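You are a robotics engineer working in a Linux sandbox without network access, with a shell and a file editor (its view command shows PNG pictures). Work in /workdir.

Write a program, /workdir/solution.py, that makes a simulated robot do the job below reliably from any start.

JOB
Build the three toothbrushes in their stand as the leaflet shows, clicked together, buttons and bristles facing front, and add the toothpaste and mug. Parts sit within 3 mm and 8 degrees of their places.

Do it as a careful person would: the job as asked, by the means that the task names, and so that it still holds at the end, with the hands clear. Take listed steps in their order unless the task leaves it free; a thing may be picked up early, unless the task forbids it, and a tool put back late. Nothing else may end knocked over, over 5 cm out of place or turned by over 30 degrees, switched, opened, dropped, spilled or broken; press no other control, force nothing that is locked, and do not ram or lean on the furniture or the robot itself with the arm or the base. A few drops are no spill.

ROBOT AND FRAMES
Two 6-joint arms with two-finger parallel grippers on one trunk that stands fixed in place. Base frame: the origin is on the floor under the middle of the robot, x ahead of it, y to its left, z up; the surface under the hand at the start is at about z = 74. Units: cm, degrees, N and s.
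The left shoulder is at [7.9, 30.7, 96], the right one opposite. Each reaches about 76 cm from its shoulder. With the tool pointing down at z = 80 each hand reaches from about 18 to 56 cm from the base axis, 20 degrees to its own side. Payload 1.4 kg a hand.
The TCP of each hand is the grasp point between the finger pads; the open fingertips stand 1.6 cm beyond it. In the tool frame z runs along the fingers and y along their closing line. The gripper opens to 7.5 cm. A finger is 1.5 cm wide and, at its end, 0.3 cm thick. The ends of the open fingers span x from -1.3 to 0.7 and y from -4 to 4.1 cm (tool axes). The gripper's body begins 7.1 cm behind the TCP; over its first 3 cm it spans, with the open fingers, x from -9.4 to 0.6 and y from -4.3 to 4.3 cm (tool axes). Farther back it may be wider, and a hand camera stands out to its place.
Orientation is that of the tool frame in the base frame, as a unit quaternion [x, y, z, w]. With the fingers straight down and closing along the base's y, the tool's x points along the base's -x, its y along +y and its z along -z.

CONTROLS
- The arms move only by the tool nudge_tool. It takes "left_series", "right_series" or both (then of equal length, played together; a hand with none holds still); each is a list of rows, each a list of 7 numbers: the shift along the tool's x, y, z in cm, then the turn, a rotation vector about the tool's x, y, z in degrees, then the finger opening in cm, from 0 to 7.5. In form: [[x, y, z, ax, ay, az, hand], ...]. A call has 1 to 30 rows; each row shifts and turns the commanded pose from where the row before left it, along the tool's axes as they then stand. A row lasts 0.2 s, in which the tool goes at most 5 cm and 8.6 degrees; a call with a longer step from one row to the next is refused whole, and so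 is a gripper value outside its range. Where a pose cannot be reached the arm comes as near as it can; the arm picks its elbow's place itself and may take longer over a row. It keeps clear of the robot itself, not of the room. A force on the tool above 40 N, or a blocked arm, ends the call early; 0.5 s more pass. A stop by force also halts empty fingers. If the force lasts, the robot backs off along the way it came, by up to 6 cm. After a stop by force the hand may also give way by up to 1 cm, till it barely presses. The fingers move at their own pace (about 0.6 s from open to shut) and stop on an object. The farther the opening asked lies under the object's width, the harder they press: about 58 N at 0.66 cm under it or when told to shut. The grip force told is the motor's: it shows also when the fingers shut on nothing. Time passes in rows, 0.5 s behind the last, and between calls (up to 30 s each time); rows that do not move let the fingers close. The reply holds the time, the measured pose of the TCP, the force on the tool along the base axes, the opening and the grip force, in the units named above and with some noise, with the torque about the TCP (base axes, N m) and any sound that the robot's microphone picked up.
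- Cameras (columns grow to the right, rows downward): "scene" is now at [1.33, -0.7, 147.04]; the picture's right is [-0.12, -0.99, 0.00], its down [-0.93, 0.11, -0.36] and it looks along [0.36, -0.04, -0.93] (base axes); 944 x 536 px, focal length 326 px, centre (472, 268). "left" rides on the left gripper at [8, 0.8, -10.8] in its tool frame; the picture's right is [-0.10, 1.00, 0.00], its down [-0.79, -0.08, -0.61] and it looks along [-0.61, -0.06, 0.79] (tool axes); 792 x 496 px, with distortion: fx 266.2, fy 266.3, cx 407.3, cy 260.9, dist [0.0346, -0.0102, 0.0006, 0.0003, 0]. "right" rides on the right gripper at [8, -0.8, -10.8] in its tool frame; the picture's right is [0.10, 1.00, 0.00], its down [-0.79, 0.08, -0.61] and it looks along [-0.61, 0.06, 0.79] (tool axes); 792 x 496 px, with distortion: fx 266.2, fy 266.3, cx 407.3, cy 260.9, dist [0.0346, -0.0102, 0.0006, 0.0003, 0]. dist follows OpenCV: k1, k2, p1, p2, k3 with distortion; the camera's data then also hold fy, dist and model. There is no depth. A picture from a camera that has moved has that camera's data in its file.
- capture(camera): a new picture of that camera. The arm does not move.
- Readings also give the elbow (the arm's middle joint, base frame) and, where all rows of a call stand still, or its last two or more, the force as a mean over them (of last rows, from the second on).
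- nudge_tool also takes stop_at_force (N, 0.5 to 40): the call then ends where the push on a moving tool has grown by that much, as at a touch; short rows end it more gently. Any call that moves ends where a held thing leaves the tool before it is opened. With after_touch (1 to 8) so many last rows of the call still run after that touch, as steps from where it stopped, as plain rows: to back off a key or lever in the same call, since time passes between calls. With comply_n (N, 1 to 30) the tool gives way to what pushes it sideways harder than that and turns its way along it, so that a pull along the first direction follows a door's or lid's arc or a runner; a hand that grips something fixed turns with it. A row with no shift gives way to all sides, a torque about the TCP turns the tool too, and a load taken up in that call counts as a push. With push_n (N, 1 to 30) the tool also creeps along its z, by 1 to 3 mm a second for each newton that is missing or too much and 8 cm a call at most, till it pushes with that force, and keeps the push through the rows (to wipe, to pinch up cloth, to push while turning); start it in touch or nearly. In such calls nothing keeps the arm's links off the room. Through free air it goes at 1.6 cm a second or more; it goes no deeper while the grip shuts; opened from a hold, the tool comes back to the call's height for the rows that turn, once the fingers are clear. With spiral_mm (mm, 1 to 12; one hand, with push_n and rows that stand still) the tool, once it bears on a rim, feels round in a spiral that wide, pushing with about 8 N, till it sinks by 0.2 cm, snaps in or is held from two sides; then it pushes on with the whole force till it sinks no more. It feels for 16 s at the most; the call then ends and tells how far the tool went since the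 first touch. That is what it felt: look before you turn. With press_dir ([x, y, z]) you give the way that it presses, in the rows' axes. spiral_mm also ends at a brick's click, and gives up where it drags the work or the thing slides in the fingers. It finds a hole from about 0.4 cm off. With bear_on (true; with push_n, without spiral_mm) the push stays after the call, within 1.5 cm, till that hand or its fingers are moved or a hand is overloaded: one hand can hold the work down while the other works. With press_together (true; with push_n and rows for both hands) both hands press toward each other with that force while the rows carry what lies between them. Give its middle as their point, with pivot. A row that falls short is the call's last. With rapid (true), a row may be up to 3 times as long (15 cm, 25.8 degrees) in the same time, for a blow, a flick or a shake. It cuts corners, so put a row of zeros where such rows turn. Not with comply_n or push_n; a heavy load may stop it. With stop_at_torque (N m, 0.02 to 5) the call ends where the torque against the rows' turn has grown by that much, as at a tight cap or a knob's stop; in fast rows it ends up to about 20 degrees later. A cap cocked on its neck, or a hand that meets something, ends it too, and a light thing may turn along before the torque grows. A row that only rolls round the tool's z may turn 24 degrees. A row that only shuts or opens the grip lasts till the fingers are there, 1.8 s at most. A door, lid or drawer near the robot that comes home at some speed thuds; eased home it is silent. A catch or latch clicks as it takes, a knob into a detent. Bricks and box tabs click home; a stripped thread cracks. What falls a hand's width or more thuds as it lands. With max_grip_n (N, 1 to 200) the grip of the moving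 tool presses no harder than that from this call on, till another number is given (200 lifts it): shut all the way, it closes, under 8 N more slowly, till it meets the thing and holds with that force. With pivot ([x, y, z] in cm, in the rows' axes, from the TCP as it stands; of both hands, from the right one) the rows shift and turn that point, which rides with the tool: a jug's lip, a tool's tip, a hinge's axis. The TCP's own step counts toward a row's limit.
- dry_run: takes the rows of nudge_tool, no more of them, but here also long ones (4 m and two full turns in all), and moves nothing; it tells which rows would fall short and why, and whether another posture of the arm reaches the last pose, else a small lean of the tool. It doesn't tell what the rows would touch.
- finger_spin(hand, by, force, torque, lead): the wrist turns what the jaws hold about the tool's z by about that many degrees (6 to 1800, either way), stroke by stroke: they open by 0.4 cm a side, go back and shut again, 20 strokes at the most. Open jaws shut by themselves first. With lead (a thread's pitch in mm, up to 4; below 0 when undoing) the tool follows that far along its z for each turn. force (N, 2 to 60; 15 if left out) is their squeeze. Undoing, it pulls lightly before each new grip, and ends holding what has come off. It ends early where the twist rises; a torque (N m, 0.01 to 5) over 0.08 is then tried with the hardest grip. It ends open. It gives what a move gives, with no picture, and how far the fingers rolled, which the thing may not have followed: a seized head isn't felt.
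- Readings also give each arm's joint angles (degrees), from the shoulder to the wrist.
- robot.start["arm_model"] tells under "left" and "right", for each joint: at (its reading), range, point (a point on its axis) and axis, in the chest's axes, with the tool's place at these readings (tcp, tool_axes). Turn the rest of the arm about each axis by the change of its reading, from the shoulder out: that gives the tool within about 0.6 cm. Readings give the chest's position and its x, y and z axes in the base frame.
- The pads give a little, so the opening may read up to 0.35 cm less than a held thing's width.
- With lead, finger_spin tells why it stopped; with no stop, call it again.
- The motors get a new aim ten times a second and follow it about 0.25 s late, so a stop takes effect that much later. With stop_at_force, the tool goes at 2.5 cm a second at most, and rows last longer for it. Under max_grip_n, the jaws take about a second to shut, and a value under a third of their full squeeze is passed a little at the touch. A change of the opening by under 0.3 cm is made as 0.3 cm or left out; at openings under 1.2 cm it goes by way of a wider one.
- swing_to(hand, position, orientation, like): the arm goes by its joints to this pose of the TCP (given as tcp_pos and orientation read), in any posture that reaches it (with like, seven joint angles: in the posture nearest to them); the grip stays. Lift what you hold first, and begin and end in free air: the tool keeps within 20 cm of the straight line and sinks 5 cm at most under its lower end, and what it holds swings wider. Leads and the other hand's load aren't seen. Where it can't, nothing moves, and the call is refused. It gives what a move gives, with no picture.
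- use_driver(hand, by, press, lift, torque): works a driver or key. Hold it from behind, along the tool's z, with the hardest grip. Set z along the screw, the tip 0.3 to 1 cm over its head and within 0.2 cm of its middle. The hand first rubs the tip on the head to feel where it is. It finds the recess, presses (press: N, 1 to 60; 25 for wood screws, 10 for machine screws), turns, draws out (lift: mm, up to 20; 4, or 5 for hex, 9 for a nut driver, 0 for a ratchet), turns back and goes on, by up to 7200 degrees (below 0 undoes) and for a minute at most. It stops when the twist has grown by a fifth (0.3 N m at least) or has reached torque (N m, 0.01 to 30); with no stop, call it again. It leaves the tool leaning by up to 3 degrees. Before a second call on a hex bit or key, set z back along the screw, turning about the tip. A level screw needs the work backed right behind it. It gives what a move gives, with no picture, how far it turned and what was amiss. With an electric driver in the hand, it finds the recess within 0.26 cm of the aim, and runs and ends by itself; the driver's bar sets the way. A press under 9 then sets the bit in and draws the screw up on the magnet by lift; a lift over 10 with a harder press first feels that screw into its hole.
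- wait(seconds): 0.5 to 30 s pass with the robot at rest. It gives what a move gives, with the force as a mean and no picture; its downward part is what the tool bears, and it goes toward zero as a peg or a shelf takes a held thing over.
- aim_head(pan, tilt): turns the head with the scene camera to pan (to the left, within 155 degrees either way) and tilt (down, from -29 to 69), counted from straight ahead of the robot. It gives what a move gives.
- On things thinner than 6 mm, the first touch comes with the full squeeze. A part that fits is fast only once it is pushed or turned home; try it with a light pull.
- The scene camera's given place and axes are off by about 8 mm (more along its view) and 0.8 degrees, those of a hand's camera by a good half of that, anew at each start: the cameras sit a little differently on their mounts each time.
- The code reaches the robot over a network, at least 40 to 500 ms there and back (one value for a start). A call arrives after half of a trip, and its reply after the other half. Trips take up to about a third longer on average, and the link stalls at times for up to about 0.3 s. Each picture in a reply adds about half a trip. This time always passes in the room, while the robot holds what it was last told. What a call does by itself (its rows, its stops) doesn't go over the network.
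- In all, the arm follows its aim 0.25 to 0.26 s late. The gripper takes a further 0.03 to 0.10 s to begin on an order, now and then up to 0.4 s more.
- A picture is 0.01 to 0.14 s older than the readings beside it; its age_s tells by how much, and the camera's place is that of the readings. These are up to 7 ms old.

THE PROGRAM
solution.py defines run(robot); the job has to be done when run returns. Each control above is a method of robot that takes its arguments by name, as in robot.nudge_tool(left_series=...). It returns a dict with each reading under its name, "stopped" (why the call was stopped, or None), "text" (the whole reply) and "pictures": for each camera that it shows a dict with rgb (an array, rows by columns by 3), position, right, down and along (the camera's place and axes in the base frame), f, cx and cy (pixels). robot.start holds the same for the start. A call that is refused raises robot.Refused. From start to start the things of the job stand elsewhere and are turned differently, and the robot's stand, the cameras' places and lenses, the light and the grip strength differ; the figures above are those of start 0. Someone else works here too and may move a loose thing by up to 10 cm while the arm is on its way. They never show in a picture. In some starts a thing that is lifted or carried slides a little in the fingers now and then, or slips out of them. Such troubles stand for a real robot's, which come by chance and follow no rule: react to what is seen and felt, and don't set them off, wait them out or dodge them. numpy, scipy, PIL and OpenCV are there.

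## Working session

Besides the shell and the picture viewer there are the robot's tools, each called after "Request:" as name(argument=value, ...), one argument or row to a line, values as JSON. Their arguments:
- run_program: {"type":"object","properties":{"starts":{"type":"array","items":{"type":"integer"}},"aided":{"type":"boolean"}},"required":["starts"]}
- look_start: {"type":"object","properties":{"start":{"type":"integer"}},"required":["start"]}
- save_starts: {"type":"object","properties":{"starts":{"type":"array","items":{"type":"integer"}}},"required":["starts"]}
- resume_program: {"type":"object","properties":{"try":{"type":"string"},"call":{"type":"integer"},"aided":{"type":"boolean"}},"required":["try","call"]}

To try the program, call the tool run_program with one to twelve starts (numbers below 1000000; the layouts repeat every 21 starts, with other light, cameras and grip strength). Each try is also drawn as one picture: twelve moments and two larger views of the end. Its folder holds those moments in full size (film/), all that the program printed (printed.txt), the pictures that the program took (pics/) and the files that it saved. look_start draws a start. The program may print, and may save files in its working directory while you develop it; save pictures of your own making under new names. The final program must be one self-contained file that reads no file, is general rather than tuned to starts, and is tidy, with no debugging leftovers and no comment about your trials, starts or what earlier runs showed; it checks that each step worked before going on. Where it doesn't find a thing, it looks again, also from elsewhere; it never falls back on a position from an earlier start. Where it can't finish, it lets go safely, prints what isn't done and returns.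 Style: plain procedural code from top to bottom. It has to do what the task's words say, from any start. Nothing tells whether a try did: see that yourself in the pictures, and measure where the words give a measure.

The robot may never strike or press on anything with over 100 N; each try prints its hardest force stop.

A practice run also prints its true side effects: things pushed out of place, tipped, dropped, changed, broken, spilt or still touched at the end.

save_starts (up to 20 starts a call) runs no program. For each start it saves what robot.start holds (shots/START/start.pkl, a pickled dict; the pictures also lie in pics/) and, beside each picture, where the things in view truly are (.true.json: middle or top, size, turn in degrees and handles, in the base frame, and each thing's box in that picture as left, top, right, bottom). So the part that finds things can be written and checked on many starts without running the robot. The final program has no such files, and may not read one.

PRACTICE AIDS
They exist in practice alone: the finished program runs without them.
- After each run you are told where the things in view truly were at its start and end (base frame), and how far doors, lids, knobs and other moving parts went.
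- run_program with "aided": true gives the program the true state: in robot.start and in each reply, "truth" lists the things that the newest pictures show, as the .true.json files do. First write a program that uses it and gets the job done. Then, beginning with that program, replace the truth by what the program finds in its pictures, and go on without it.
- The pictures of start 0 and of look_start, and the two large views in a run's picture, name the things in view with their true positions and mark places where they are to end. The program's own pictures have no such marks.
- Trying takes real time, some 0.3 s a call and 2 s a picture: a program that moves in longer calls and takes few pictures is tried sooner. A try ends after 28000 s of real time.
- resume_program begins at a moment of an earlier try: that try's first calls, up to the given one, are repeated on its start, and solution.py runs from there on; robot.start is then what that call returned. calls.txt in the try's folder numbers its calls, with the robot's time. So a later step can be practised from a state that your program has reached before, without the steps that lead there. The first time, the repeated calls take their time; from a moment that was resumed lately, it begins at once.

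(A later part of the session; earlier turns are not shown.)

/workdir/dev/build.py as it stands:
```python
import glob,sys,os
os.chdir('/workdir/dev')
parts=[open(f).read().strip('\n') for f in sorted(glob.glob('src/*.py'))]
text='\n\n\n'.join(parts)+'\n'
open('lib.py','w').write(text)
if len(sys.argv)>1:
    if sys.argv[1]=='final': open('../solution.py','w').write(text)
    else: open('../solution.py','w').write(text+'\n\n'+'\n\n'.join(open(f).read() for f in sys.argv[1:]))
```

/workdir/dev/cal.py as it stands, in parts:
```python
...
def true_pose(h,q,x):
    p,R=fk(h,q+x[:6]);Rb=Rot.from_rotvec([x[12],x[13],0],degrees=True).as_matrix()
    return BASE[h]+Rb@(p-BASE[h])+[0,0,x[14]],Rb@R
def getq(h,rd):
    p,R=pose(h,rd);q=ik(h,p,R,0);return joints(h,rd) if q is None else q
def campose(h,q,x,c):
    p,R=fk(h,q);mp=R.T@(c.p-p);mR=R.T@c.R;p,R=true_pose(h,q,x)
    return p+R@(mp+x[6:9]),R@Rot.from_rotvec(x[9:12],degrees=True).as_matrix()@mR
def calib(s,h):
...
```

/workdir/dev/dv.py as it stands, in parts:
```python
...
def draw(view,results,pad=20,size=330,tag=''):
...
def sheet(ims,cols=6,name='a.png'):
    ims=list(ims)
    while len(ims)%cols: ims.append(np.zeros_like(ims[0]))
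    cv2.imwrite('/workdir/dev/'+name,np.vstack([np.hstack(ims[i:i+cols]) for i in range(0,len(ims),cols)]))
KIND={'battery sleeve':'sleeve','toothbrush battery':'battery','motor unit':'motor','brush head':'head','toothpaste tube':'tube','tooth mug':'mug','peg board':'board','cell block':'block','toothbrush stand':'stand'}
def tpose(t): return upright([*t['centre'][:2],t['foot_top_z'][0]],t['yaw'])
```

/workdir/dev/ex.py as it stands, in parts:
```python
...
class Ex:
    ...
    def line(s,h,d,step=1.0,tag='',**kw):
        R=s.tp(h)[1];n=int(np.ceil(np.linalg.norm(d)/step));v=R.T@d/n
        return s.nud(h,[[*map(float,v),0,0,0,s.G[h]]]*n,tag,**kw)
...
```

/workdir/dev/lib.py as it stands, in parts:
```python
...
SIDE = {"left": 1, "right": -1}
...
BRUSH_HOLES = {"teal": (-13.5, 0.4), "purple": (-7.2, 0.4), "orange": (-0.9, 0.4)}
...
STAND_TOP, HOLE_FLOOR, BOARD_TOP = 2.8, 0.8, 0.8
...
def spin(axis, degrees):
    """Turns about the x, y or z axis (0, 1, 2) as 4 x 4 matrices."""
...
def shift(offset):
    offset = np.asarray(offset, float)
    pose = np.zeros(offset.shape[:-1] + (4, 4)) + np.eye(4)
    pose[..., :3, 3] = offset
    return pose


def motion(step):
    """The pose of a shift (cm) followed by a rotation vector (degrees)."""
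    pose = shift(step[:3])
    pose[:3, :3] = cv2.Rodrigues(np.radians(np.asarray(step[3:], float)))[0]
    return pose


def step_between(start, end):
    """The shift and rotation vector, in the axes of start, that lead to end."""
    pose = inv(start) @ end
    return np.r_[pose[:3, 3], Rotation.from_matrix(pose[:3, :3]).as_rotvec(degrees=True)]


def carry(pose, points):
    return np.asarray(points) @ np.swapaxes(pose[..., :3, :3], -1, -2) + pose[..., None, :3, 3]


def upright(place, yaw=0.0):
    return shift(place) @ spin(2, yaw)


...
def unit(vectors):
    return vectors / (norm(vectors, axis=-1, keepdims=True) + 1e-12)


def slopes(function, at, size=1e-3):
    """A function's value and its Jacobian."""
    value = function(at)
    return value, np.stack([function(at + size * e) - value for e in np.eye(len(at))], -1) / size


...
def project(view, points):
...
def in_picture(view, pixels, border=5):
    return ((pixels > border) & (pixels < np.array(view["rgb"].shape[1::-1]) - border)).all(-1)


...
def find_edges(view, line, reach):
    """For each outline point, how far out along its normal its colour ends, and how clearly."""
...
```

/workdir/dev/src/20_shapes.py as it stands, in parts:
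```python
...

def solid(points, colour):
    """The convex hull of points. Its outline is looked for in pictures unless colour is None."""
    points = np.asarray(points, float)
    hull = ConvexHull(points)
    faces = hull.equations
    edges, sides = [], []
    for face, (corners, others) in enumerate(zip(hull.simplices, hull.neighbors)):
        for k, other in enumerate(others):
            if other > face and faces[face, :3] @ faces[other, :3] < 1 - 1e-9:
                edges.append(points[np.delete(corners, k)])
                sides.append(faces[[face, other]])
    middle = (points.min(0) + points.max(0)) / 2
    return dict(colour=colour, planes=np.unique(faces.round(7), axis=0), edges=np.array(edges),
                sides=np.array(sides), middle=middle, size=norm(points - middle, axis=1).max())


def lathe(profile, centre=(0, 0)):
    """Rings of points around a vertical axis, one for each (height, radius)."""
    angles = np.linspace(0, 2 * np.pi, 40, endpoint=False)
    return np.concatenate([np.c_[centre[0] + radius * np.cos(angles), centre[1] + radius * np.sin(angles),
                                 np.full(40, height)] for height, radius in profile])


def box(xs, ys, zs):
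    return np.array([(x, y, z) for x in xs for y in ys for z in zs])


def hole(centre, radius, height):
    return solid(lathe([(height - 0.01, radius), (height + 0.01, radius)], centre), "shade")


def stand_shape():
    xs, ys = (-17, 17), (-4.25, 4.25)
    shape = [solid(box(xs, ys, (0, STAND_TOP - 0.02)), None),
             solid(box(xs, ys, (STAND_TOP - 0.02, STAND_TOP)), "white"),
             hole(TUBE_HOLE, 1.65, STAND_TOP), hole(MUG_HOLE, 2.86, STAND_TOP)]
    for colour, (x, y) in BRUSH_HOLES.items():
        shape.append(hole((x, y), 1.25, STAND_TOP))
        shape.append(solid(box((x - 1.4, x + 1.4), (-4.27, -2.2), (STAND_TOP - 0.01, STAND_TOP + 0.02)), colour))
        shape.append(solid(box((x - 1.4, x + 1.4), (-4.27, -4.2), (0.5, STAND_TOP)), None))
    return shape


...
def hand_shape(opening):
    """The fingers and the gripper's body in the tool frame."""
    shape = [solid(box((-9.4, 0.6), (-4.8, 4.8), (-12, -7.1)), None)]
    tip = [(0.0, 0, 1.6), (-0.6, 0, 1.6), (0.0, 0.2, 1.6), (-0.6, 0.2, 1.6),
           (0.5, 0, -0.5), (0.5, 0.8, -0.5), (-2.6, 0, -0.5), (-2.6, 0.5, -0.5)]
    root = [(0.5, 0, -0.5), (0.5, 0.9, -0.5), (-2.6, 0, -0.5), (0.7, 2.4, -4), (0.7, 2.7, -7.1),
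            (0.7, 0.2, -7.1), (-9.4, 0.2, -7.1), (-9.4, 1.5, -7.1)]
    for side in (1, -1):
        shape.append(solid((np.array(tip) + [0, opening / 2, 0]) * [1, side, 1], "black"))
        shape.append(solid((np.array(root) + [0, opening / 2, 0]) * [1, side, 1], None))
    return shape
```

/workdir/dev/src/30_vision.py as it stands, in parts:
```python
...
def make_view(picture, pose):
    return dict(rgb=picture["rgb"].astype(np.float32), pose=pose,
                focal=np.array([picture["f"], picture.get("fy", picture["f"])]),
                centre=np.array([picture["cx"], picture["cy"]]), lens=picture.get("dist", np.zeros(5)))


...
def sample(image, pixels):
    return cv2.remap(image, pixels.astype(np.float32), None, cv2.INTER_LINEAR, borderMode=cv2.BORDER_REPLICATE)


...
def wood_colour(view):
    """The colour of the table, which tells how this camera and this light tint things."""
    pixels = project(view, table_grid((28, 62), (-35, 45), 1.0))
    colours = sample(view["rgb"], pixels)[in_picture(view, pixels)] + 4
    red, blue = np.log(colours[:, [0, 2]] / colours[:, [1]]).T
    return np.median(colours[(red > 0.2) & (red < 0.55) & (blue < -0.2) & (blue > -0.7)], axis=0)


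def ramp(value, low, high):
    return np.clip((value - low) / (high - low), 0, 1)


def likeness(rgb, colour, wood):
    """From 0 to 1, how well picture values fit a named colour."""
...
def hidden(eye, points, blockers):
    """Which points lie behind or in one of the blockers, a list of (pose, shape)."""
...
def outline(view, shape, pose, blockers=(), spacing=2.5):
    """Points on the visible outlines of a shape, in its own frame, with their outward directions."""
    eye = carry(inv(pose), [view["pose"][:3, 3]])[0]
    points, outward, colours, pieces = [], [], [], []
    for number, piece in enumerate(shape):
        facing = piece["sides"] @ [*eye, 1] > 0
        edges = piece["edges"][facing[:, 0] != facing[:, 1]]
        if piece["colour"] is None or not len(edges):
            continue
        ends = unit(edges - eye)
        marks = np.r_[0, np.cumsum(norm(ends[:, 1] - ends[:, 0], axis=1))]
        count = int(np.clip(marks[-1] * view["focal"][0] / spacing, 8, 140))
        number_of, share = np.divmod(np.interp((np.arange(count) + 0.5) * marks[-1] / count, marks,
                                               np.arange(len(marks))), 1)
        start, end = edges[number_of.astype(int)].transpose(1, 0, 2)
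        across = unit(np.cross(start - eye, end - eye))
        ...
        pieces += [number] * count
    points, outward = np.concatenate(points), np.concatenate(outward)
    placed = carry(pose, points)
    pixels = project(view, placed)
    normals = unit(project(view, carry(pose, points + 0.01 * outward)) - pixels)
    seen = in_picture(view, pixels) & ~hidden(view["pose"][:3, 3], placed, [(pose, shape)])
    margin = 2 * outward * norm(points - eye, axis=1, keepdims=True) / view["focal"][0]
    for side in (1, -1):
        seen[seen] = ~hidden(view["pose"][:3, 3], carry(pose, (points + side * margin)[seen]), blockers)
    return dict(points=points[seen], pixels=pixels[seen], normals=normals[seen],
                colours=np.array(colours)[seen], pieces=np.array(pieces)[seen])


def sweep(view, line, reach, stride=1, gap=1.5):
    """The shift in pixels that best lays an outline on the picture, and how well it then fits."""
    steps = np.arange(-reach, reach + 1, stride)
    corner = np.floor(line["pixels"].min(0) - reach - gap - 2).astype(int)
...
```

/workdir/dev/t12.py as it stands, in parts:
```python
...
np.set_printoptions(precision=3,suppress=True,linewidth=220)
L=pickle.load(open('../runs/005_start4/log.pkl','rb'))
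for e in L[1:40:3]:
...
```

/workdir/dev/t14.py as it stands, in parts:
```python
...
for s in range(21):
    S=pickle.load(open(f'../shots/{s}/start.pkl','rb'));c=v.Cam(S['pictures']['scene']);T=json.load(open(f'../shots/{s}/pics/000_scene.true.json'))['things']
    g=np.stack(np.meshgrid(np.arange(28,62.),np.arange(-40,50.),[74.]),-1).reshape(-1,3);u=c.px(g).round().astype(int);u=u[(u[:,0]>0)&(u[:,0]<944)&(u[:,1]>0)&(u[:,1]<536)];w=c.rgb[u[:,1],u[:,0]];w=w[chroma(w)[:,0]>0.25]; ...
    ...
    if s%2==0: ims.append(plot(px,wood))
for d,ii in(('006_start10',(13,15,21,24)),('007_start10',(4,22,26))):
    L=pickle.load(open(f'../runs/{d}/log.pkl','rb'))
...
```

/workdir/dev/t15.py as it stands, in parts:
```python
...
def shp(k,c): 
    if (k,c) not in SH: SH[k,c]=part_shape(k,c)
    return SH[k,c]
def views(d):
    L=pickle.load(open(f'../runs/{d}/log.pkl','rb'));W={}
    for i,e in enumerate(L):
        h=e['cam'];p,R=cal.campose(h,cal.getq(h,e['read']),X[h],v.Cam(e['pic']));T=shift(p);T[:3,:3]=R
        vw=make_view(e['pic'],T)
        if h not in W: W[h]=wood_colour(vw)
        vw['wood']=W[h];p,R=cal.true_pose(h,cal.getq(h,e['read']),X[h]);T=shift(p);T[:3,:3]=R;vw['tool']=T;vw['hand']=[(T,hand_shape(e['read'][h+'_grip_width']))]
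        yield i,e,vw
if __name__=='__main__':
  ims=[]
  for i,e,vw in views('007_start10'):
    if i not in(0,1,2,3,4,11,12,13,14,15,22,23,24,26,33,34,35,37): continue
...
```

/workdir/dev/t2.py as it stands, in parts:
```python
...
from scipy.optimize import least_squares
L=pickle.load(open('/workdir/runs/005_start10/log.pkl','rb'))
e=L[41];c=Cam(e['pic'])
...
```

View /workdir/dev/a.png

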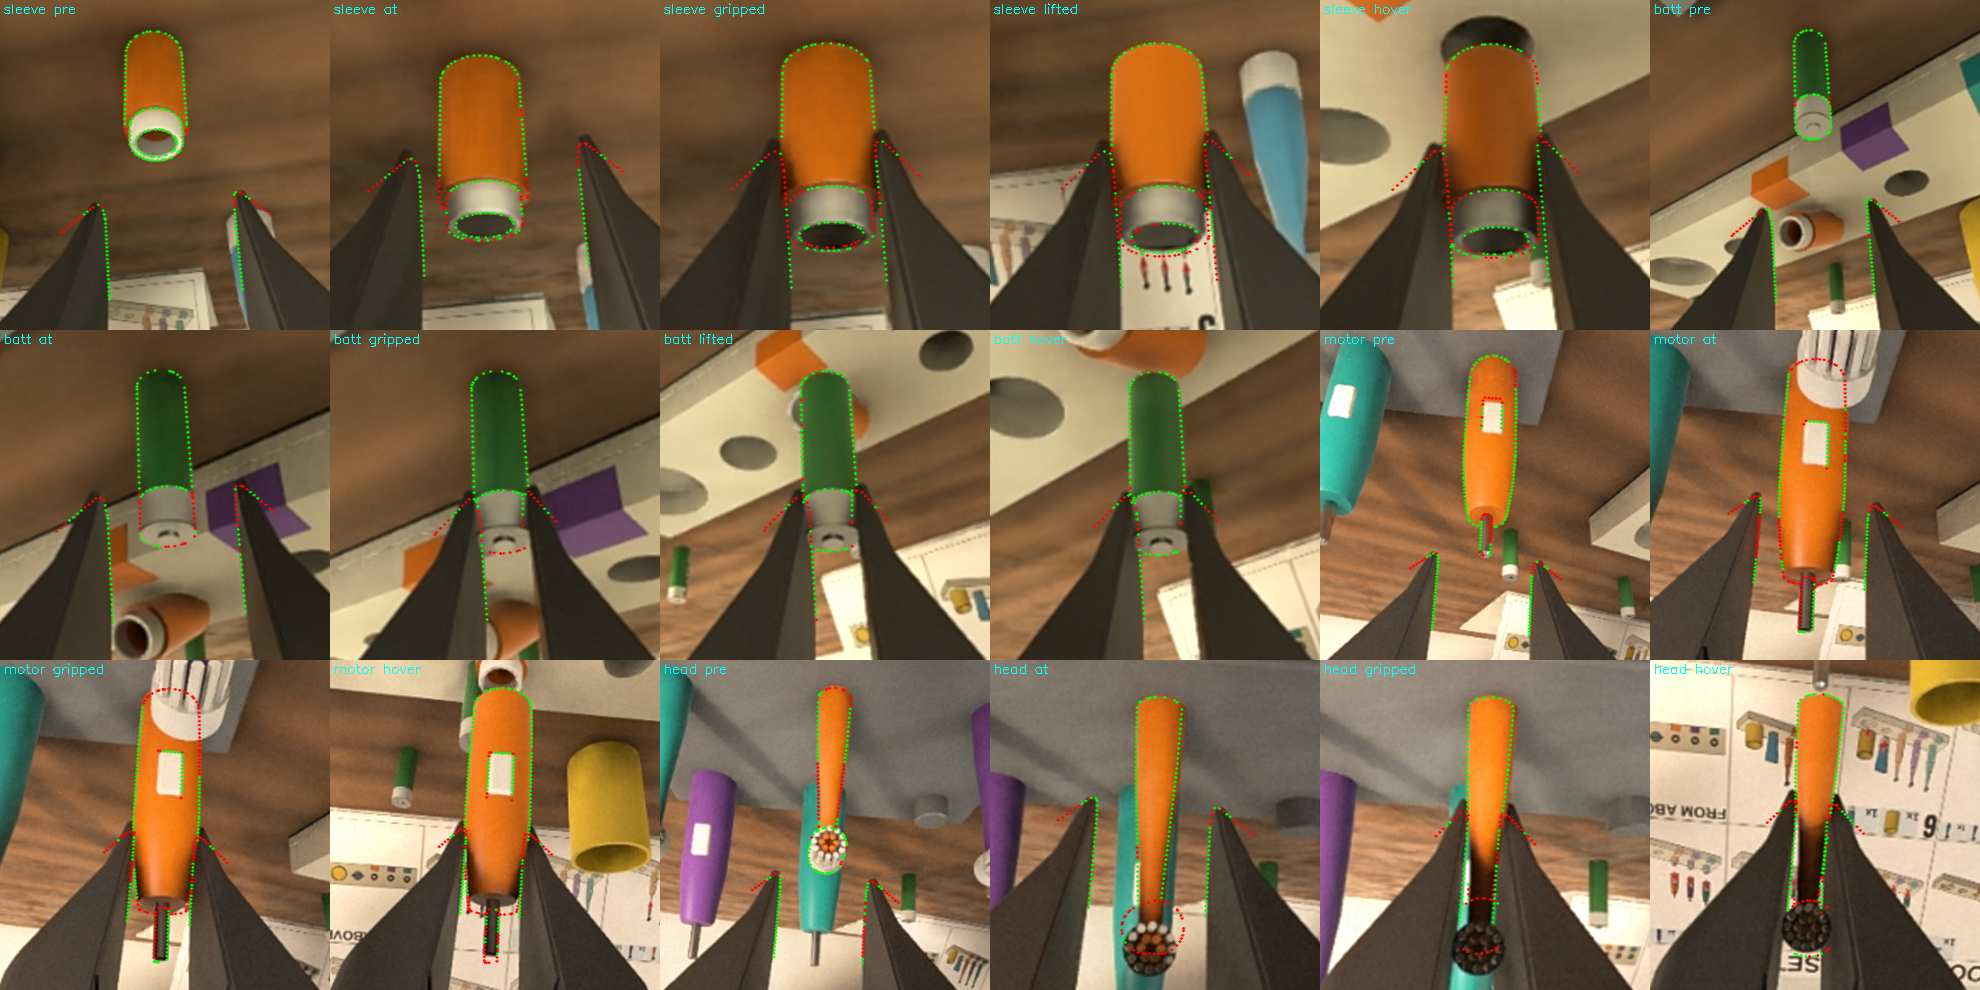

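```bash
cd /workdir/dev; cat > t16.py <<'E'
from t15 import *
rel={'motor':[],'head':[]}
for s in range(21):
    T=json.load(open(f'../shots/{s}/pics/000_scene.true.json'))['things'];B=[t for t in T if t['name']=='peg board']
    M=np.array([t['centre'][:2] for t in T if t['name']=='motor unit']);H=np.array([t['centre'][:2] for t in T if t['name']=='brush head'])
    if len(M)==3 and len(H)==3: rel['motor'].append([norm(M.mean(0)-H.mean(0)),max(norm(a-b) for a in M for b in M)/2,max(norm(a-b) for a in H for b in H)/2,norm(M.mean(0)-B[0]['centre'][:2]) if B else np.nan])
print(np.nanmean(rel['motor'],0))
def placed(shape,T):
    out=[]
    for p in shape:
        q=dict(p);Ti=inv(T);q['planes']=p['planes']@Ti;q['sides']=p['sides']@Ti;q['edges']=carry(T,p['edges']);q['middle']=carry(T,[p['middle']])[0];out.append(q)
    return out
comp=list(shp('board','grey'));own=[('board',np.eye(4))]
for k,y,cols in(('motor',3.6,('orange','teal','purple')),('head',-3.6,('purple','orange','teal'))):
    for x,c in zip((-6.5,0,6.5),cols):
        T=shift([x,y,.8]);s=placed(shp(k,c),T);comp+=s;own+=[(k+str(i),T) for i in range(len(s))]
ims=[];D={};RV=[]
for d,sel in(('006_start10',range(24,33)),('007_start10',(22,23,33,34))):
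  for i,e,vw in views(d):
    if i not in sel: continue
    t=[t for t in e['truth'] if t['name']=='peg board'][0]
    r=fit(vw,comp,tpose(t),[1,1,1,1,1,1],1,vw['hand']);print(i,round(r['share'],2),r['count'],step_between(tpose(t),r['pose']))
    vw['pose']=tpose(t)@inv(r['pose'])@vw['pose'];RV.append((vw,tpose(t)))
def rect(vw,T,face,xr,zr,ppc=42):
    eye=carry(inv(T),[vw['pose'][:3,3]])[0];d=unit(eye[:2]);ex=np.array([-d[1],d[0],0]) if face is None else np.array([1.,0,0]);o=np.zeros(3) if face is None else np.array([0,face,0])
    X,Z=np.meshgrid(np.arange(*xr,1/ppc),np.arange(zr[1],zr[0],-1/ppc));P=carry(T,o+X[...,None]*ex+Z[...,None]*[0,0,1])
    im=np.ascontiguousarray(cv2.remap(vw['rgb'],project(vw,P).astype(np.float32),None,cv2.INTER_CUBIC).clip(0,255).astype(np.uint8)[:,:,::-1]);return im,X,Z,eye
# radius profiles from limb edges
for k,y,cols,top in(('motor',3.6,('orange','teal','purple'),8.6),('head',-3.6,('purple','orange','teal'),6.2)):
    zs=np.arange(0.2,top,0.4);R=[]
    for vw,B in RV:
        for x,c in zip((-6.5,0,6.5),cols):
            T=B@shift([x,y,.8]);eye=carry(inv(T),[vw['pose'][:3,3]])[0];rho=norm(eye[:2])
            if norm(eye-[0,0,4])>24 or rho<0.8*(eye[2]-3): continue
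            r0=np.interp(zs,[0,5,8.6],[1.25,1.25,.85]) if k=='motor' else np.interp(zs,[0,6],[.7,.33]);out=[]
            for sg in(1,-1):
                a=np.arctan2(eye[1],eye[0])+sg*np.arccos(r0/rho);n=np.c_[np.cos(a),np.sin(a),0*a];P=n*r0[:,None]+np.c_[0*zs,0*zs,zs]
                u=project(vw,carry(T,P));du=(project(vw,carry(T,P+.01*n))-u)/.01;tn=unit(project(vw,carry(T,P+[0,0,.01]))-u);nn=unit(du-(du*tn).sum(1,keepdims=True)*tn)
                off,cl=find_edges(vw,dict(pixels=u,normals=nn,colours=np.array([c]*len(u))),4)
                out.append(np.where((cl>.6)&in_picture(vw,u),r0+off/(du*nn).sum(1),np.nan))
            R.append(np.mean(out,0))
    print(k,len(R));print(np.c_[zs,np.nanmedian(R,0),np.nanstd(R,0)].T.round(3))
ims=[]
for j,x,y,face in((2,-6.5,3.6,-1.3),(9,-6.5,3.6,-1.3),(10,-6.5,3.6,None),(2,0,3.6,None),(7,-6.5,3.6,None),(12,0,-3.6,None),(11,0,-3.6,-1.1),(7,-6.5,-3.6,None),(5,6.5,-3.6,None),(6,-6.5,-3.6,None)):
    vw,B=RV[j];im,X,Z,eye=rect(vw,B@shift([x,y,.8]),face,(-2,2),(-1,11.5));g=im.copy()
    for z in range(0,12): cv2.line(g,(0,int((11.5-z)*42)),(999,int((11.5-z)*42)),(255,0,0));cv2.putText(im,str(z),(0,int((11.5-z)*42)-2),0,.4,(0,0,255))
    for x in(-1,0,1): cv2.line(g,(int((x+2)*42),0),(int((x+2)*42),999),(255,0,0))
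    ims.append(cv2.addWeighted(im,.7,g,.3,0));print(j,eye)
sheet(ims,10)
E
python3 t16.py 2>&1 | grep -v Warn
```

```text
[7.201 6.493 6.499 3.501]
24 0.69 281 [ 0.159 -0.196 -0.29  -0.978 -0.081 -0.406]
25 0.75 275 [ 0.131 -0.267 -0.212 -1.337 -0.134 -0.34 ]
26 0.7 426 [ 0.252 -0.369 -0.146 -1.395 -0.344 -0.211]
27 0.66 295 [ 0.046 -0.175 -0.325 -1.061 -0.366  0.003]
28 0.67 306 [ 0.015 -0.355 -0.298 -0.666 -0.221 -0.015]
29 0.69 284 [-0.135 -0.469 -0.445 -0.914 -0.085 -0.119]
30 0.73 287 [ 0.437 -0.266 -0.467 -0.163 -0.644  0.208]
31 0.73 165 [ 0.748 -0.211 -0.238 -0.151 -1.107  0.134]
32 0.8 259 [ 0.844 -0.347 -0.552  0.144 -0.911  0.1  ]
22 0.63 304 [ 0.126 -0.17  -0.131 -0.591 -0.24  -0.475]
23 0.48 359 [ 0.255 -0.207 -0.096 -0.47  -0.299 -0.78 ]
33 0.56 423 [ 0.136 -0.193 -0.149 -1.091 -0.672  0.023]
34 0.56 412 [ 0.084 -0.175 -0.054 -1.117 -0.673  0.121]
motor 12
[[0.2   0.6   1.    1.4   1.8   2.2   2.6   3.    3.4   3.8   4.2   4.6   5.    5.4   5.8   6.2   6.6   7.    7.4   7.8   8.2  ]
 [1.261 1.25  1.265 1.264 1.265 1.264 1.264 1.261 1.254 1.249 1.243 1.238 1.23  1.223 1.197 1.154 1.104 1.061 1.016 0.967 0.924]
 [0.085 0.021 0.018 0.01  0.007 0.012 0.014 0.015 0.01  0.01  0.009 0.043 0.009 0.007 0.011 0.034 0.015 0.023 0.024 0.009 0.01 ]]
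head 14
[[0.2   0.6   1.    1.4   1.8   2.2   2.6   3.    3.4   3.8   4.2   4.6   5.    5.4   5.8  ]
 [0.691 0.661 0.645 0.64  0.63  0.601 0.559 0.503 0.475 0.435 0.402 0.377 0.354 0.354 0.333]
 [0.04  0.031 0.032 0.032 0.027 0.028 0.026 0.026 0.022 0.025 0.024 0.023 0.023 0.023 0.024]]
2 [  7.273 -28.514  10.968]
9 [  0.732 -12.35   17.282]
10 [  0.584 -12.344  12.416]
2 [  0.773 -28.514  10.968]
7 [-16.136  -1.713  23.45 ]
12 [  0.664 -12.885   6.984]
11 [  0.696 -13.132  11.976]
7 [-16.136   5.487  23.45 ]
5 [ 9.289 -3.028 26.248]
6 [-9.365  5.115 27.201]
```

View /workdir/dev/a.png

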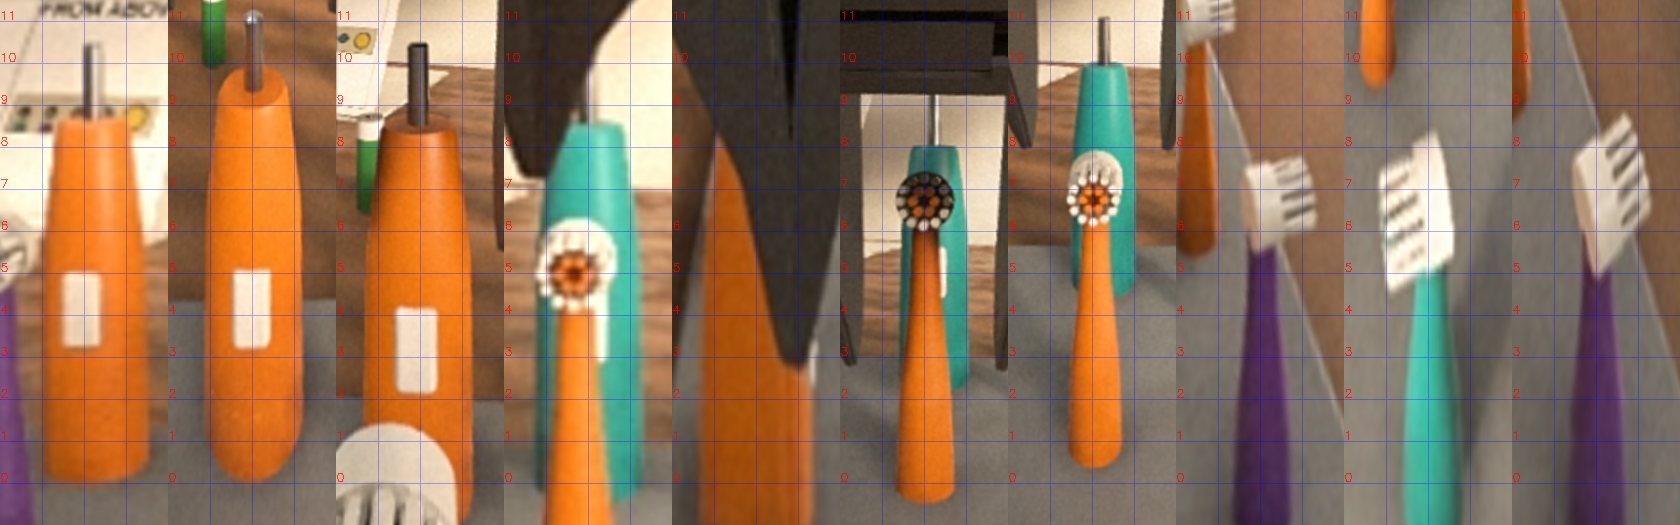

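```bash
cd /workdir/dev; python3 - <<'E'
s=open('src/20_shapes.py').read()
s=s.replace('''def solid(points, colour):
    """The convex hull of points. Its outline is looked for in pictures unless colour is None."""''','''def solid(points, colour, traced=True):
    """The convex hull of points. The outline of a traced solid is looked for in pictures."""''')
s=s.replace("return dict(colour=colour, planes","return dict(colour=colour, traced=traced, planes")
s=s.replace("STAND_TOP - 0.02)), None)","STAND_TOP - 0.02)), None, False)").replace("(0.5, STAND_TOP)), None))","(0.5, STAND_TOP)), colour, False))").replace("-7.1)), None)]","-7.1)), \"black\", False)]").replace("[1, side, 1], None))","[1, side, 1], \"black\", False))")
open('src/20_shapes.py','w').write(s)
s=open('src/30_vision.py').read()
s=s.replace('if piece["colour"] is None or not len(edges):','if not piece["traced"] or not len(edges):')
s=s.replace('''        seen[seen] = ~hidden(view["pose"][:3, 3], carry(pose, (points + side * margin)[seen]), blockers)
    return dict(points=points[seen], pixels=pixels[seen], normals=normals[seen],
                colours=np.array(colours)[seen], pieces=np.array(pieces)[seen])''','''        seen[seen] = ~hidden(view["pose"][:3, 3], carry(pose, (points + side * margin)[seen]), blockers)
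    colours, beyond = np.array(colours), eye + 3 * (points + margin - eye)
    for colour in set(colours):
        chosen = seen & (colours == colour)
        alike = [piece for piece in shape if piece["colour"] == colour]
        seen[chosen] = ~hidden(eye, beyond[chosen], [(np.eye(4), alike)])
    return dict(points=points[seen], pixels=pixels[seen], normals=normals[seen],
                colours=colours[seen], pieces=np.array(pieces)[seen])''')
open('src/30_vision.py','w').write(s)
E
python3 build.py; cat > ba.py <<'E'
from dv import *
import cal,v,lib
from scipy.spatial import cKDTree
P=dict(stand=dict(L=17,W=4.25,r=1.25,y=.4,rt=1.65,xt=5.4,rm=2.86,xm=12.5,tw=1.4,ty=-2.2,x0=-13.5,x2=-.9),
 sleeve=dict(r=1.2,h=4,rs=1.0,H=4.8,rb=.76),battery=dict(r=.7,h=3.9,H=4.9),
 motor=dict(r0=1.25,r2=1.26,r5=1.23,rt=.88,h=8.6,rs=.22,H=10.4,bw=.45,b0=3.25,b1=5.05,by=1.35),
 head=dict(r0=.68,r2=.62,r3=.45,r6=.32,z=6.8,rd=.7,y0=-.35,y1=1.1),tube=dict(rc=1.6,h=2.4,rb=1.6,w=2.4,H=12.6,xm=1.9,ym=1.15),mug=dict(r=2.8,H=8.5),board=dict(L=9.5,W=6,H=.8))
if len(sys.argv)>1: P=pickle.load(open('shape.pkl','rb'))
def mk(k,c,p):
    if k=='stand':
        xs,ys=(-p['L'],p['L']),(-p['W'],p['W']);S=[solid(box(xs,ys,(0,2.78)),None,False),solid(box(xs,ys,(2.78,2.8)),'white'),hole((p['xt'],p['y']),p['rt'],2.8),hole((p['xm'],0),p['rm'],2.8)]
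        for c,x in zip(BRUSH_HOLES,(p['x0'],-7.2,p['x2'])): S+=[hole((x,p['y']),p['r'],2.8),solid(box((x-p['tw'],x+p['tw']),(-p['W']-.02,p['ty']),(2.79,2.82)),c),solid(box((x-1.4,x+1.4),(-p['W']-.02,-4.2),(.5,2.8)),c,False)]
        return S
    if k=='sleeve': return [solid(lathe([(0,p['r']),(p['h'],p['r'])]),c),solid(lathe([(p['h'],p['rs']),(p['H'],p['rs'])]),'white'),hole((0,0),p['rb'],p['H'])]
    if k=='battery': return [solid(lathe([(0,p['r']),(p['h'],p['r'])]),c),solid(lathe([(p['h'],p['r']),(p['H'],p['r'])]),'white')]
    if k=='motor': return [solid(lathe([(0,p['r0']),(2.5,p['r2']),(5.5,p['r5']),(p['h'],p['rt'])]),c),solid(lathe([(p['h'],p['rs']),(p['H'],p['rs'])]),'steel'),solid(box((-p['bw'],p['bw']),(-p['by'],-1.1),(p['b0'],p['b1'])),'white')]
    if k=='head': return [solid(lathe([(0,p['r0']),(2,p['r2']),(3.6,p['r3'])]),c),solid(lathe([(3.6,p['r3']),(6.2,p['r6'])]),c),solid(carry(shift([0,0,p['z']])@spin(0,90),lathe([(p['y0'],p['rd']),(p['y1'],p['rd'])])),'white')]
    if k=='tube': return [solid(lathe([(0,p['rc']),(p['h'],p['rc'])]),'white'),solid(np.r_[lathe([(p['h'],p['rb'])]),lathe([(6.5,1)])*[p['xm'],p['ym'],1],box((-p['w'],p['w']),(-.12,.12),(p['H'],))],c)]
    if k=='mug': return [solid(lathe([(0,p['r']),(p['H'],p['r'])]),c)]
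    if k=='board': return [solid(box((-p['L'],p['L']),(-p['W'],p['W']),(0,p['H'])),c)]
def colour_of(t,k,s):
    if k not in('sleeve','motor','head'): return dict(battery='green',tube='blue',mug='yellow',board='grey').get(k)
    S=pickle.load(open(f'../shots/{s}/start.pkl','rb'));best=None
    for cam in S['pictures']:
        for u in json.load(open(f'../shots/{s}/pics/000_{cam}.true.json'))['things']:
            if u['name']==t['name'] and norm(np.subtract(u['centre'],t['centre']))<.5 and 'box' in u:
                b=np.maximum(u['box'],0);px=S['pictures'][cam]['rgb'][b[1]:b[3],b[0]:b[2]].astype(float)
                for c in BRUSH_HOLES:
                    sc=likeness(px,c,np.array([110,80,54.])).mean() if px.size else 0
                    if best is None or sc>best[0]: best=(sc,c)
    return best[1]
if __name__=='__main__':
  V=[];TH={}
  for d,s in(('005_start4',4),('005_start15',15),('005_start10',10),('006_start10',10),('007_start10',10)):
    L=pickle.load(open(f'../runs/{d}/log.pkl','rb'));X={h:cal.calib(s,h) for h in SIDE} if s!=10 else pickle.load(open('x10.pkl','rb'));W={}
    if s not in TH:
        TH[s]=[]
        for t in L[0]['truth']:
            k=KIND[t['name']]
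            if k!='block': TH[s].append(dict(k=k,c=colour_of(t,k,s),T=tpose(t),T0=tpose(t)))
    for i,e in enumerate(L):
        h=e['cam']
        if h=='scene' or (d[:3]=='006' and i<12) or (d[:3]=='007' and i not in(0,1,11,12)) or (d[:3]=='005' and i%2): continue
        p,R=cal.campose(h,cal.getq(h,e['read']),X[h],v.Cam(e['pic']));T=shift(p);T[:3,:3]=R;vw=make_view(e['pic'],T)
        vw['rgb']=e['pic']['rgb'];W.setdefault(h,wood_colour(make_view(e['pic'],T)));vw['wood']=W[h];p,R=cal.true_pose(h,cal.getq(h,e['read']),X[h]);T=shift(p);T[:3,:3]=R
        vw['hand']=[(T,hand_shape(e['read'][h+'_grip_width']+.0)+hand_shape(e['read'][h+'_grip_width']+.6))];vw['s']=s;vw['skip']=d[:3]=='007' and i>10;V.append(vw)
    del L
  names=[(k,n) for k in P for n in P[k]];NP=len(names)+1;ti={}
  for s in TH:
    for j,t in enumerate(TH[s]): ti[s,j]=NP+3*len(ti)
  N=NP+3*len(ti);bias=0
  for it,reach in enumerate((8,5,3,2,2)):
    SH={(t['k'],t['c']):mk(t['k'],t['c'],P[t['k']]) for s in TH for t in TH[s]}
    DS={(k,n):mk(k,'x',{**P[k],n:P[k][n]+.03}) for k,n in names};D0={k:mk(k,'x',P[k]) for k in P}
    H=np.zeros((N,N));g=np.zeros(N);back=[];stat={}
    for vw0 in V:
        vw=dict(vw0,rgb=vw0['rgb'].astype(np.float32));A=[];r=[];w=[];TT=TH[vw['s']]
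        for j,t in enumerate(TT):
            if vw['skip'] and t['k']=='sleeve' and t['c']=='orange': continue
            if norm(t['T'][:3,3]-vw['pose'][:3,3])>(45 if t['k'] in('stand','board') else 34): continue
            ln=outline(vw,SH[t['k'],t['c']],t['T'],vw['hand']+[(u['T'],SH[u['k'],u['c']]) for u in TT if u is not t])
            if len(ln['points'])<10: continue
            off,cl=find_edges(vw,ln,reach);n=ln['normals'];Pw=carry(t['T'],ln['points']);row=np.zeros((len(n),N+6))
            pol=np.tanh(2*np.log((sample(vw['rgb'],(ln['pixels']-2*n)[:,None]).sum(-1)+9)/(sample(vw['rgb'],(ln['pixels']+2*n)[:,None]).sum(-1)+9)))[:,0]
            row[:,N:]=slopes(lambda d:(project(dict(vw,pose=vw['pose']@motion(d)),Pw)*n).sum(1),np.zeros(6))[1]
            row[:,ti[vw['s'],j]:ti[vw['s'],j]+3]=slopes(lambda d:(project(vw,carry(t['T']@upright([d[0],d[1],0],d[2]),ln['points']))*n).sum(1),np.zeros(3))[1]
            eye=carry(inv(t['T']),[vw['pose'][:3,3]])[0];rays=unit(ln['points']-eye)
            Rn=vw['pose'][:3,:3];J=np.stack([((project(vw,carry(t['T'],ln['points']+.01*e))-ln['pixels'])*n).sum(1)/.01 for e in np.eye(3)],1)
            def support(S):
                out=np.zeros(len(n))
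                for pc in set(ln['pieces']):
                    m=ln['pieces']==pc;vs=S[pc]['edges'].reshape(-1,3);a=(vs-eye)@J[m].T;out[m]=a.max(0)
                return out
            def soft(S,S0):
                out=np.zeros(len(n))
                for pc in set(ln['pieces']):
                    m=np.flatnonzero(ln['pieces']==pc);E=S[pc]['edges'];f=S[pc]['sides']@[*eye,1]>0;E=E[f[:,0]!=f[:,1]]
                    if not len(E): continue
                    nn=unit(np.cross(E[:,0]-eye,E[:,1]-eye));nn*=np.sign(nn@(eye-S[pc]['middle']))[:,None]
                    out[m]=-((ln['points'][m]-eye)@nn.T).max(1)*norm(J[m],axis=1)
                return out
            s0=soft(D0[t['k']],None)
            for a,(k,nm) in enumerate(names):
                if k==t['k']: row[:,a]=(soft(DS[k,nm],None)-s0)/.03
            row[:,NP-1]=pol;A.append(row);r.append(off-bias*pol);w.append(ramp(cl,.1,.35));stat.setdefault(t['k'],[]).append((off-bias*pol)[cl>.3])
        if not A: back.append(None);continue
        A,r,w=map(np.concatenate,(A,r,w));d=np.zeros(6)
        for _ in range(5):
            ww=w/(1+((r-A[:,N:]@d)/(reach/4))**2)/.4**2;C=A[:,N:].T@(A[:,N:]*ww[:,None])+np.diag([4]*3+[2]*3);d=np.linalg.solve(C,A[:,N:].T@(ww*r))
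        B=A[:,:N].T@(A[:,N:]*ww[:,None]);Ci=inv(C)
        if it>1: H+=A[:,:N].T@(A[:,:N]*ww[:,None])-B@Ci@B.T;g+=A[:,:N].T@(ww*r)-B@d
        back.append((d,Ci@B.T))
    pr=np.r_[np.full(NP,1/.1**2),np.tile([1/.005**2,1/.005**2,1/.05**2],len(ti))];cur=np.r_[np.zeros(NP),np.ravel([step_between(TH[s][j]['T0'],TH[s][j]['T'])[[0,1,5]] for s,j in ti])]
    x=np.linalg.solve(H+np.diag(pr),g-pr*cur)
    for a,(k,nm) in enumerate(names): P[k][nm]+=x[a]
    bias+=x[NP-1]
    for (s,j),a in ti.items(): TH[s][j]['T']=TH[s][j]['T']@upright([x[a],x[a+1],0],x[a+2])
    for vw,b in zip(V,back):
        if b: vw['pose']=vw['pose']@motion(b[0]-b[1]@x)
    print(it,'bias',round(bias,3),{k:(len(np.concatenate(a)),round(float(np.median(abs(np.concatenate(a)))),2)) for k,a in stat.items()},flush=True)
  for k in P: print(k,{n:round(float(x),3) for n,x in P[k].items()})
  pickle.dump(P,open('shape.pkl','wb'))
E
time python3 ba.py
```

```text
0 bias 0.0 {'stand': (20468, 1.19), 'mug': (893, 2.1), 'sleeve': (1770, 3.15), 'battery': (2953, 1.77), 'head': (1109, 1.84), 'motor': (1133, 2.54), 'tube': (528, 3.57), 'board': (1080, 2.64)}
1 bias 0.0 {'stand': (20445, 0.23), 'mug': (894, 0.46), 'sleeve': (1967, 0.66), 'battery': (3025, 0.5), 'head': (1100, 0.78), 'motor': (1137, 0.69), 'tube': (519, 0.81), 'board': (1110, 0.62)}
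2 bias -0.016 {'stand': (20008, 0.16), 'mug': (899, 0.31), 'sleeve': (1924, 0.5), 'battery': (3007, 0.41), 'head': (1099, 0.79), 'motor': (1132, 0.57), 'tube': (518, 0.73), 'board': (1118, 0.5)}
3 bias -0.009 {'stand': (19856, 0.11), 'mug': (906, 0.24), 'sleeve': (1997, 0.25), 'battery': (2977, 0.24), 'head': (1109, 0.58), 'motor': (1150, 0.38), 'tube': (508, 0.4), 'board': (1107, 0.31)}
4 bias -0.001 {'stand': (19870, 0.1), 'mug': (905, 0.22), 'sleeve': (1960, 0.2), 'battery': (3007, 0.24), 'head': (1115, 0.55), 'motor': (1147, 0.35), 'tube': (511, 0.36), 'board': (1099, 0.29)}
stand {'L': 16.982, 'W': 4.246, 'r': 1.261, 'y': 0.404, 'rt': 1.66, 'xt': 5.397, 'rm': 2.862, 'xm': 12.497, 'tw': 1.4, 'ty': -2.183, 'x0': -13.499, 'x2': -0.903}
sleeve {'r': 1.19, 'h': 3.972, 'rs': 0.968, 'H': 4.723, 'rb': 0.746}
battery {'r': 0.688, 'h': 3.838, 'H': 4.859}
motor {'r0': 1.239, 'r2': 1.254, 'r5': 1.217, 'rt': 0.871, 'h': 8.42, 'rs': 0.23, 'H': 10.316, 'bw': 0.39, 'b0': 3.267, 'b1': 4.945, 'by': 1.33}
head {'r0': 0.664, 'r2': 0.613, 'r3': 0.441, 'r6': 0.303, 'z': 6.751, 'rd': 0.643, 'y0': -0.425, 'y1': 0.992}
tube {'rc': 1.59, 'h': 2.346, 'rb': 1.547, 'w': 2.304, 'H': 12.513, 'xm': 1.896, 'ym': 1.232}
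mug {'r': 2.794, 'H': 8.465}
board {'L': 9.388, 'W': 5.914, 'H': 0.745}
real	0m20.626s
user	0m29.488s
sys	0m0.292s
```

```bash
cd /workdir/dev; sed -i 's|np.tile(\[1/.005\*\*2,1/.005\*\*2,1/.05\*\*2\]|np.tile([1/.02**2,1/.02**2,1/.2**2]|; s|enumerate((8,5,3,2,2))|enumerate((8,5,4,3,3,2,2,2))|' ba.py; cat >> ba.py <<'E'
  for s in TH: print(s,[(t['k'][:2],*step_between(t['T0'],t['T'])[[0,1]].round(2).tolist()) for t in TH[s]])
  ims=[]
  for k in('sleeve','battery','motor','head','tube','mug'):
    C=sorted(((norm(t['T'][:3,3]+[0,0,4]-vw['pose'][:3,3]),i,j) for i,vw in enumerate(V) for j,t in enumerate(TH[vw['s']]) if t['k']==k and not vw['skip']));n=0
    for _,i,j in C:
        vw=dict(V[i],rgb=V[i]['rgb'].astype(np.float32));TT=TH[vw['s']];t=TT[j];sh=mk(k,t['c'],P[k])
        if not in_picture(vw,project(vw,carry(t['T'],[[0,0,0],[0,0,7]])),15).all() or hidden(vw['pose'][:3,3],carry(t['T'],[[0,0,0],[0,0,4],[0,0,6]]),vw['hand']).any(): continue
        r=fit(vw,sh,t['T'],[.001]*6,0,vw['hand'])
        if 'line' in r: ims.append(draw(vw,[r],8,300,f"{k} {r['share']:.2f}"));n+=1
        if n==4: break
  sheet(ims,6)
E
time python3 ba.py 1 | tail -13
```

```text
6 bias -0.002 {'stand': (19917, 0.09), 'mug': (907, 0.21), 'sleeve': (1990, 0.18), 'battery': (2962, 0.21), 'head': (1114, 0.34), 'motor': (1139, 0.28), 'tube': (508, 0.24), 'board': (1089, 0.25)}
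7 bias 0.0 {'stand': (19932, 0.09), 'mug': (914, 0.21), 'sleeve': (1999, 0.18), 'battery': (2951, 0.2), 'head': (1121, 0.33), 'motor': (1132, 0.27), 'tube': (508, 0.25), 'board': (1090, 0.24)}
stand {'L': 16.984, 'W': 4.247, 'r': 1.262, 'y': 0.405, 'rt': 1.66, 'xt': 5.401, 'rm': 2.863, 'xm': 12.501, 'tw': 1.4, 'ty': -2.183, 'x0': -13.499, 'x2': -0.9}
sleeve {'r': 1.195, 'h': 3.93, 'rs': 0.972, 'H': 4.681, 'rb': 0.747}
battery {'r': 0.688, 'h': 3.833, 'H': 4.853}
motor {'r0': 1.238, 'r2': 1.255, 'r5': 1.212, 'rt': 0.873, 'h': 8.368, 'rs': 0.231, 'H': 10.283, 'bw': 0.383, 'b0': 3.266, 'b1': 4.93, 'by': 1.322}
head {'r0': 0.676, 'r2': 0.612, 'r3': 0.442, 'r6': 0.296, 'z': 6.733, 'rd': 0.638, 'y0': -0.328, 'y1': 1.072}
tube {'rc': 1.6, 'h': 2.33, 'rb': 1.553, 'w': 2.229, 'H': 12.478, 'xm': 1.868, 'ym': 1.252}
mug {'r': 2.808, 'H': 8.405}
board {'L': 9.36, 'W': 5.917, 'H': 0.744}
4 [('st', -0.05, -0.01), ('sl', 0.06, 0.03), ('ba', 0.0, 0.0), ('sl', 0.01, 0.02), ('ba', -0.05, 0.02), ('sl', 0.0, 0.0), ('ba', 0.01, -0.03), ('tu', 0.0, 0.0), ('mu', -0.02, -0.06), ('mo', 0.0, 0.0), ('he', 0.0, 0.0), ('mo', 0.0, 0.0), ('he', -0.05, 0.06), ('mo', -0.01, -0.01), ('he', 0.0, 0.0)]
15 [('st', 0.03, -0.05), ('sl', 0.0, -0.0), ('ba', -0.06, 0.06), ('sl', -0.02, -0.03), ('ba', -0.03, 0.02), ('sl', 0.0, 0.0), ('ba', -0.01, 0.04), ('tu', -0.06, 0.02), ('mu', 0.02, -0.08), ('mo', -0.04, -0.05), ('he', 0.0, 0.0), ('mo', 0.0, 0.0), ('he', -0.02, 0.14), ('mo', -0.0, -0.04), ('he', -0.05, 0.09)]
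10 [('st', -0.04, -0.09), ('sl', -0.02, -0.09), ('ba', 0.0, -0.01), ('sl', 0.0, 0.05), ('ba', 0.08, 0.09), ('sl', 0.01, -0.01), ('ba', 0.05, 0.05), ('tu', -0.03, -0.01), ('mu', 0.07, -0.06), ('mo', 0.06, -0.02), ('he', 0.06, 0.09), ('mo', 0.01, -0.1), ('he', -0.01, 0.09), ('mo', -0.03, -0.04), ('he', 0.0, 0.12), ('bo', 0.11, -0.07)]
real	0m32.241s
user	0m50.089s
sys	0m0.230s
```

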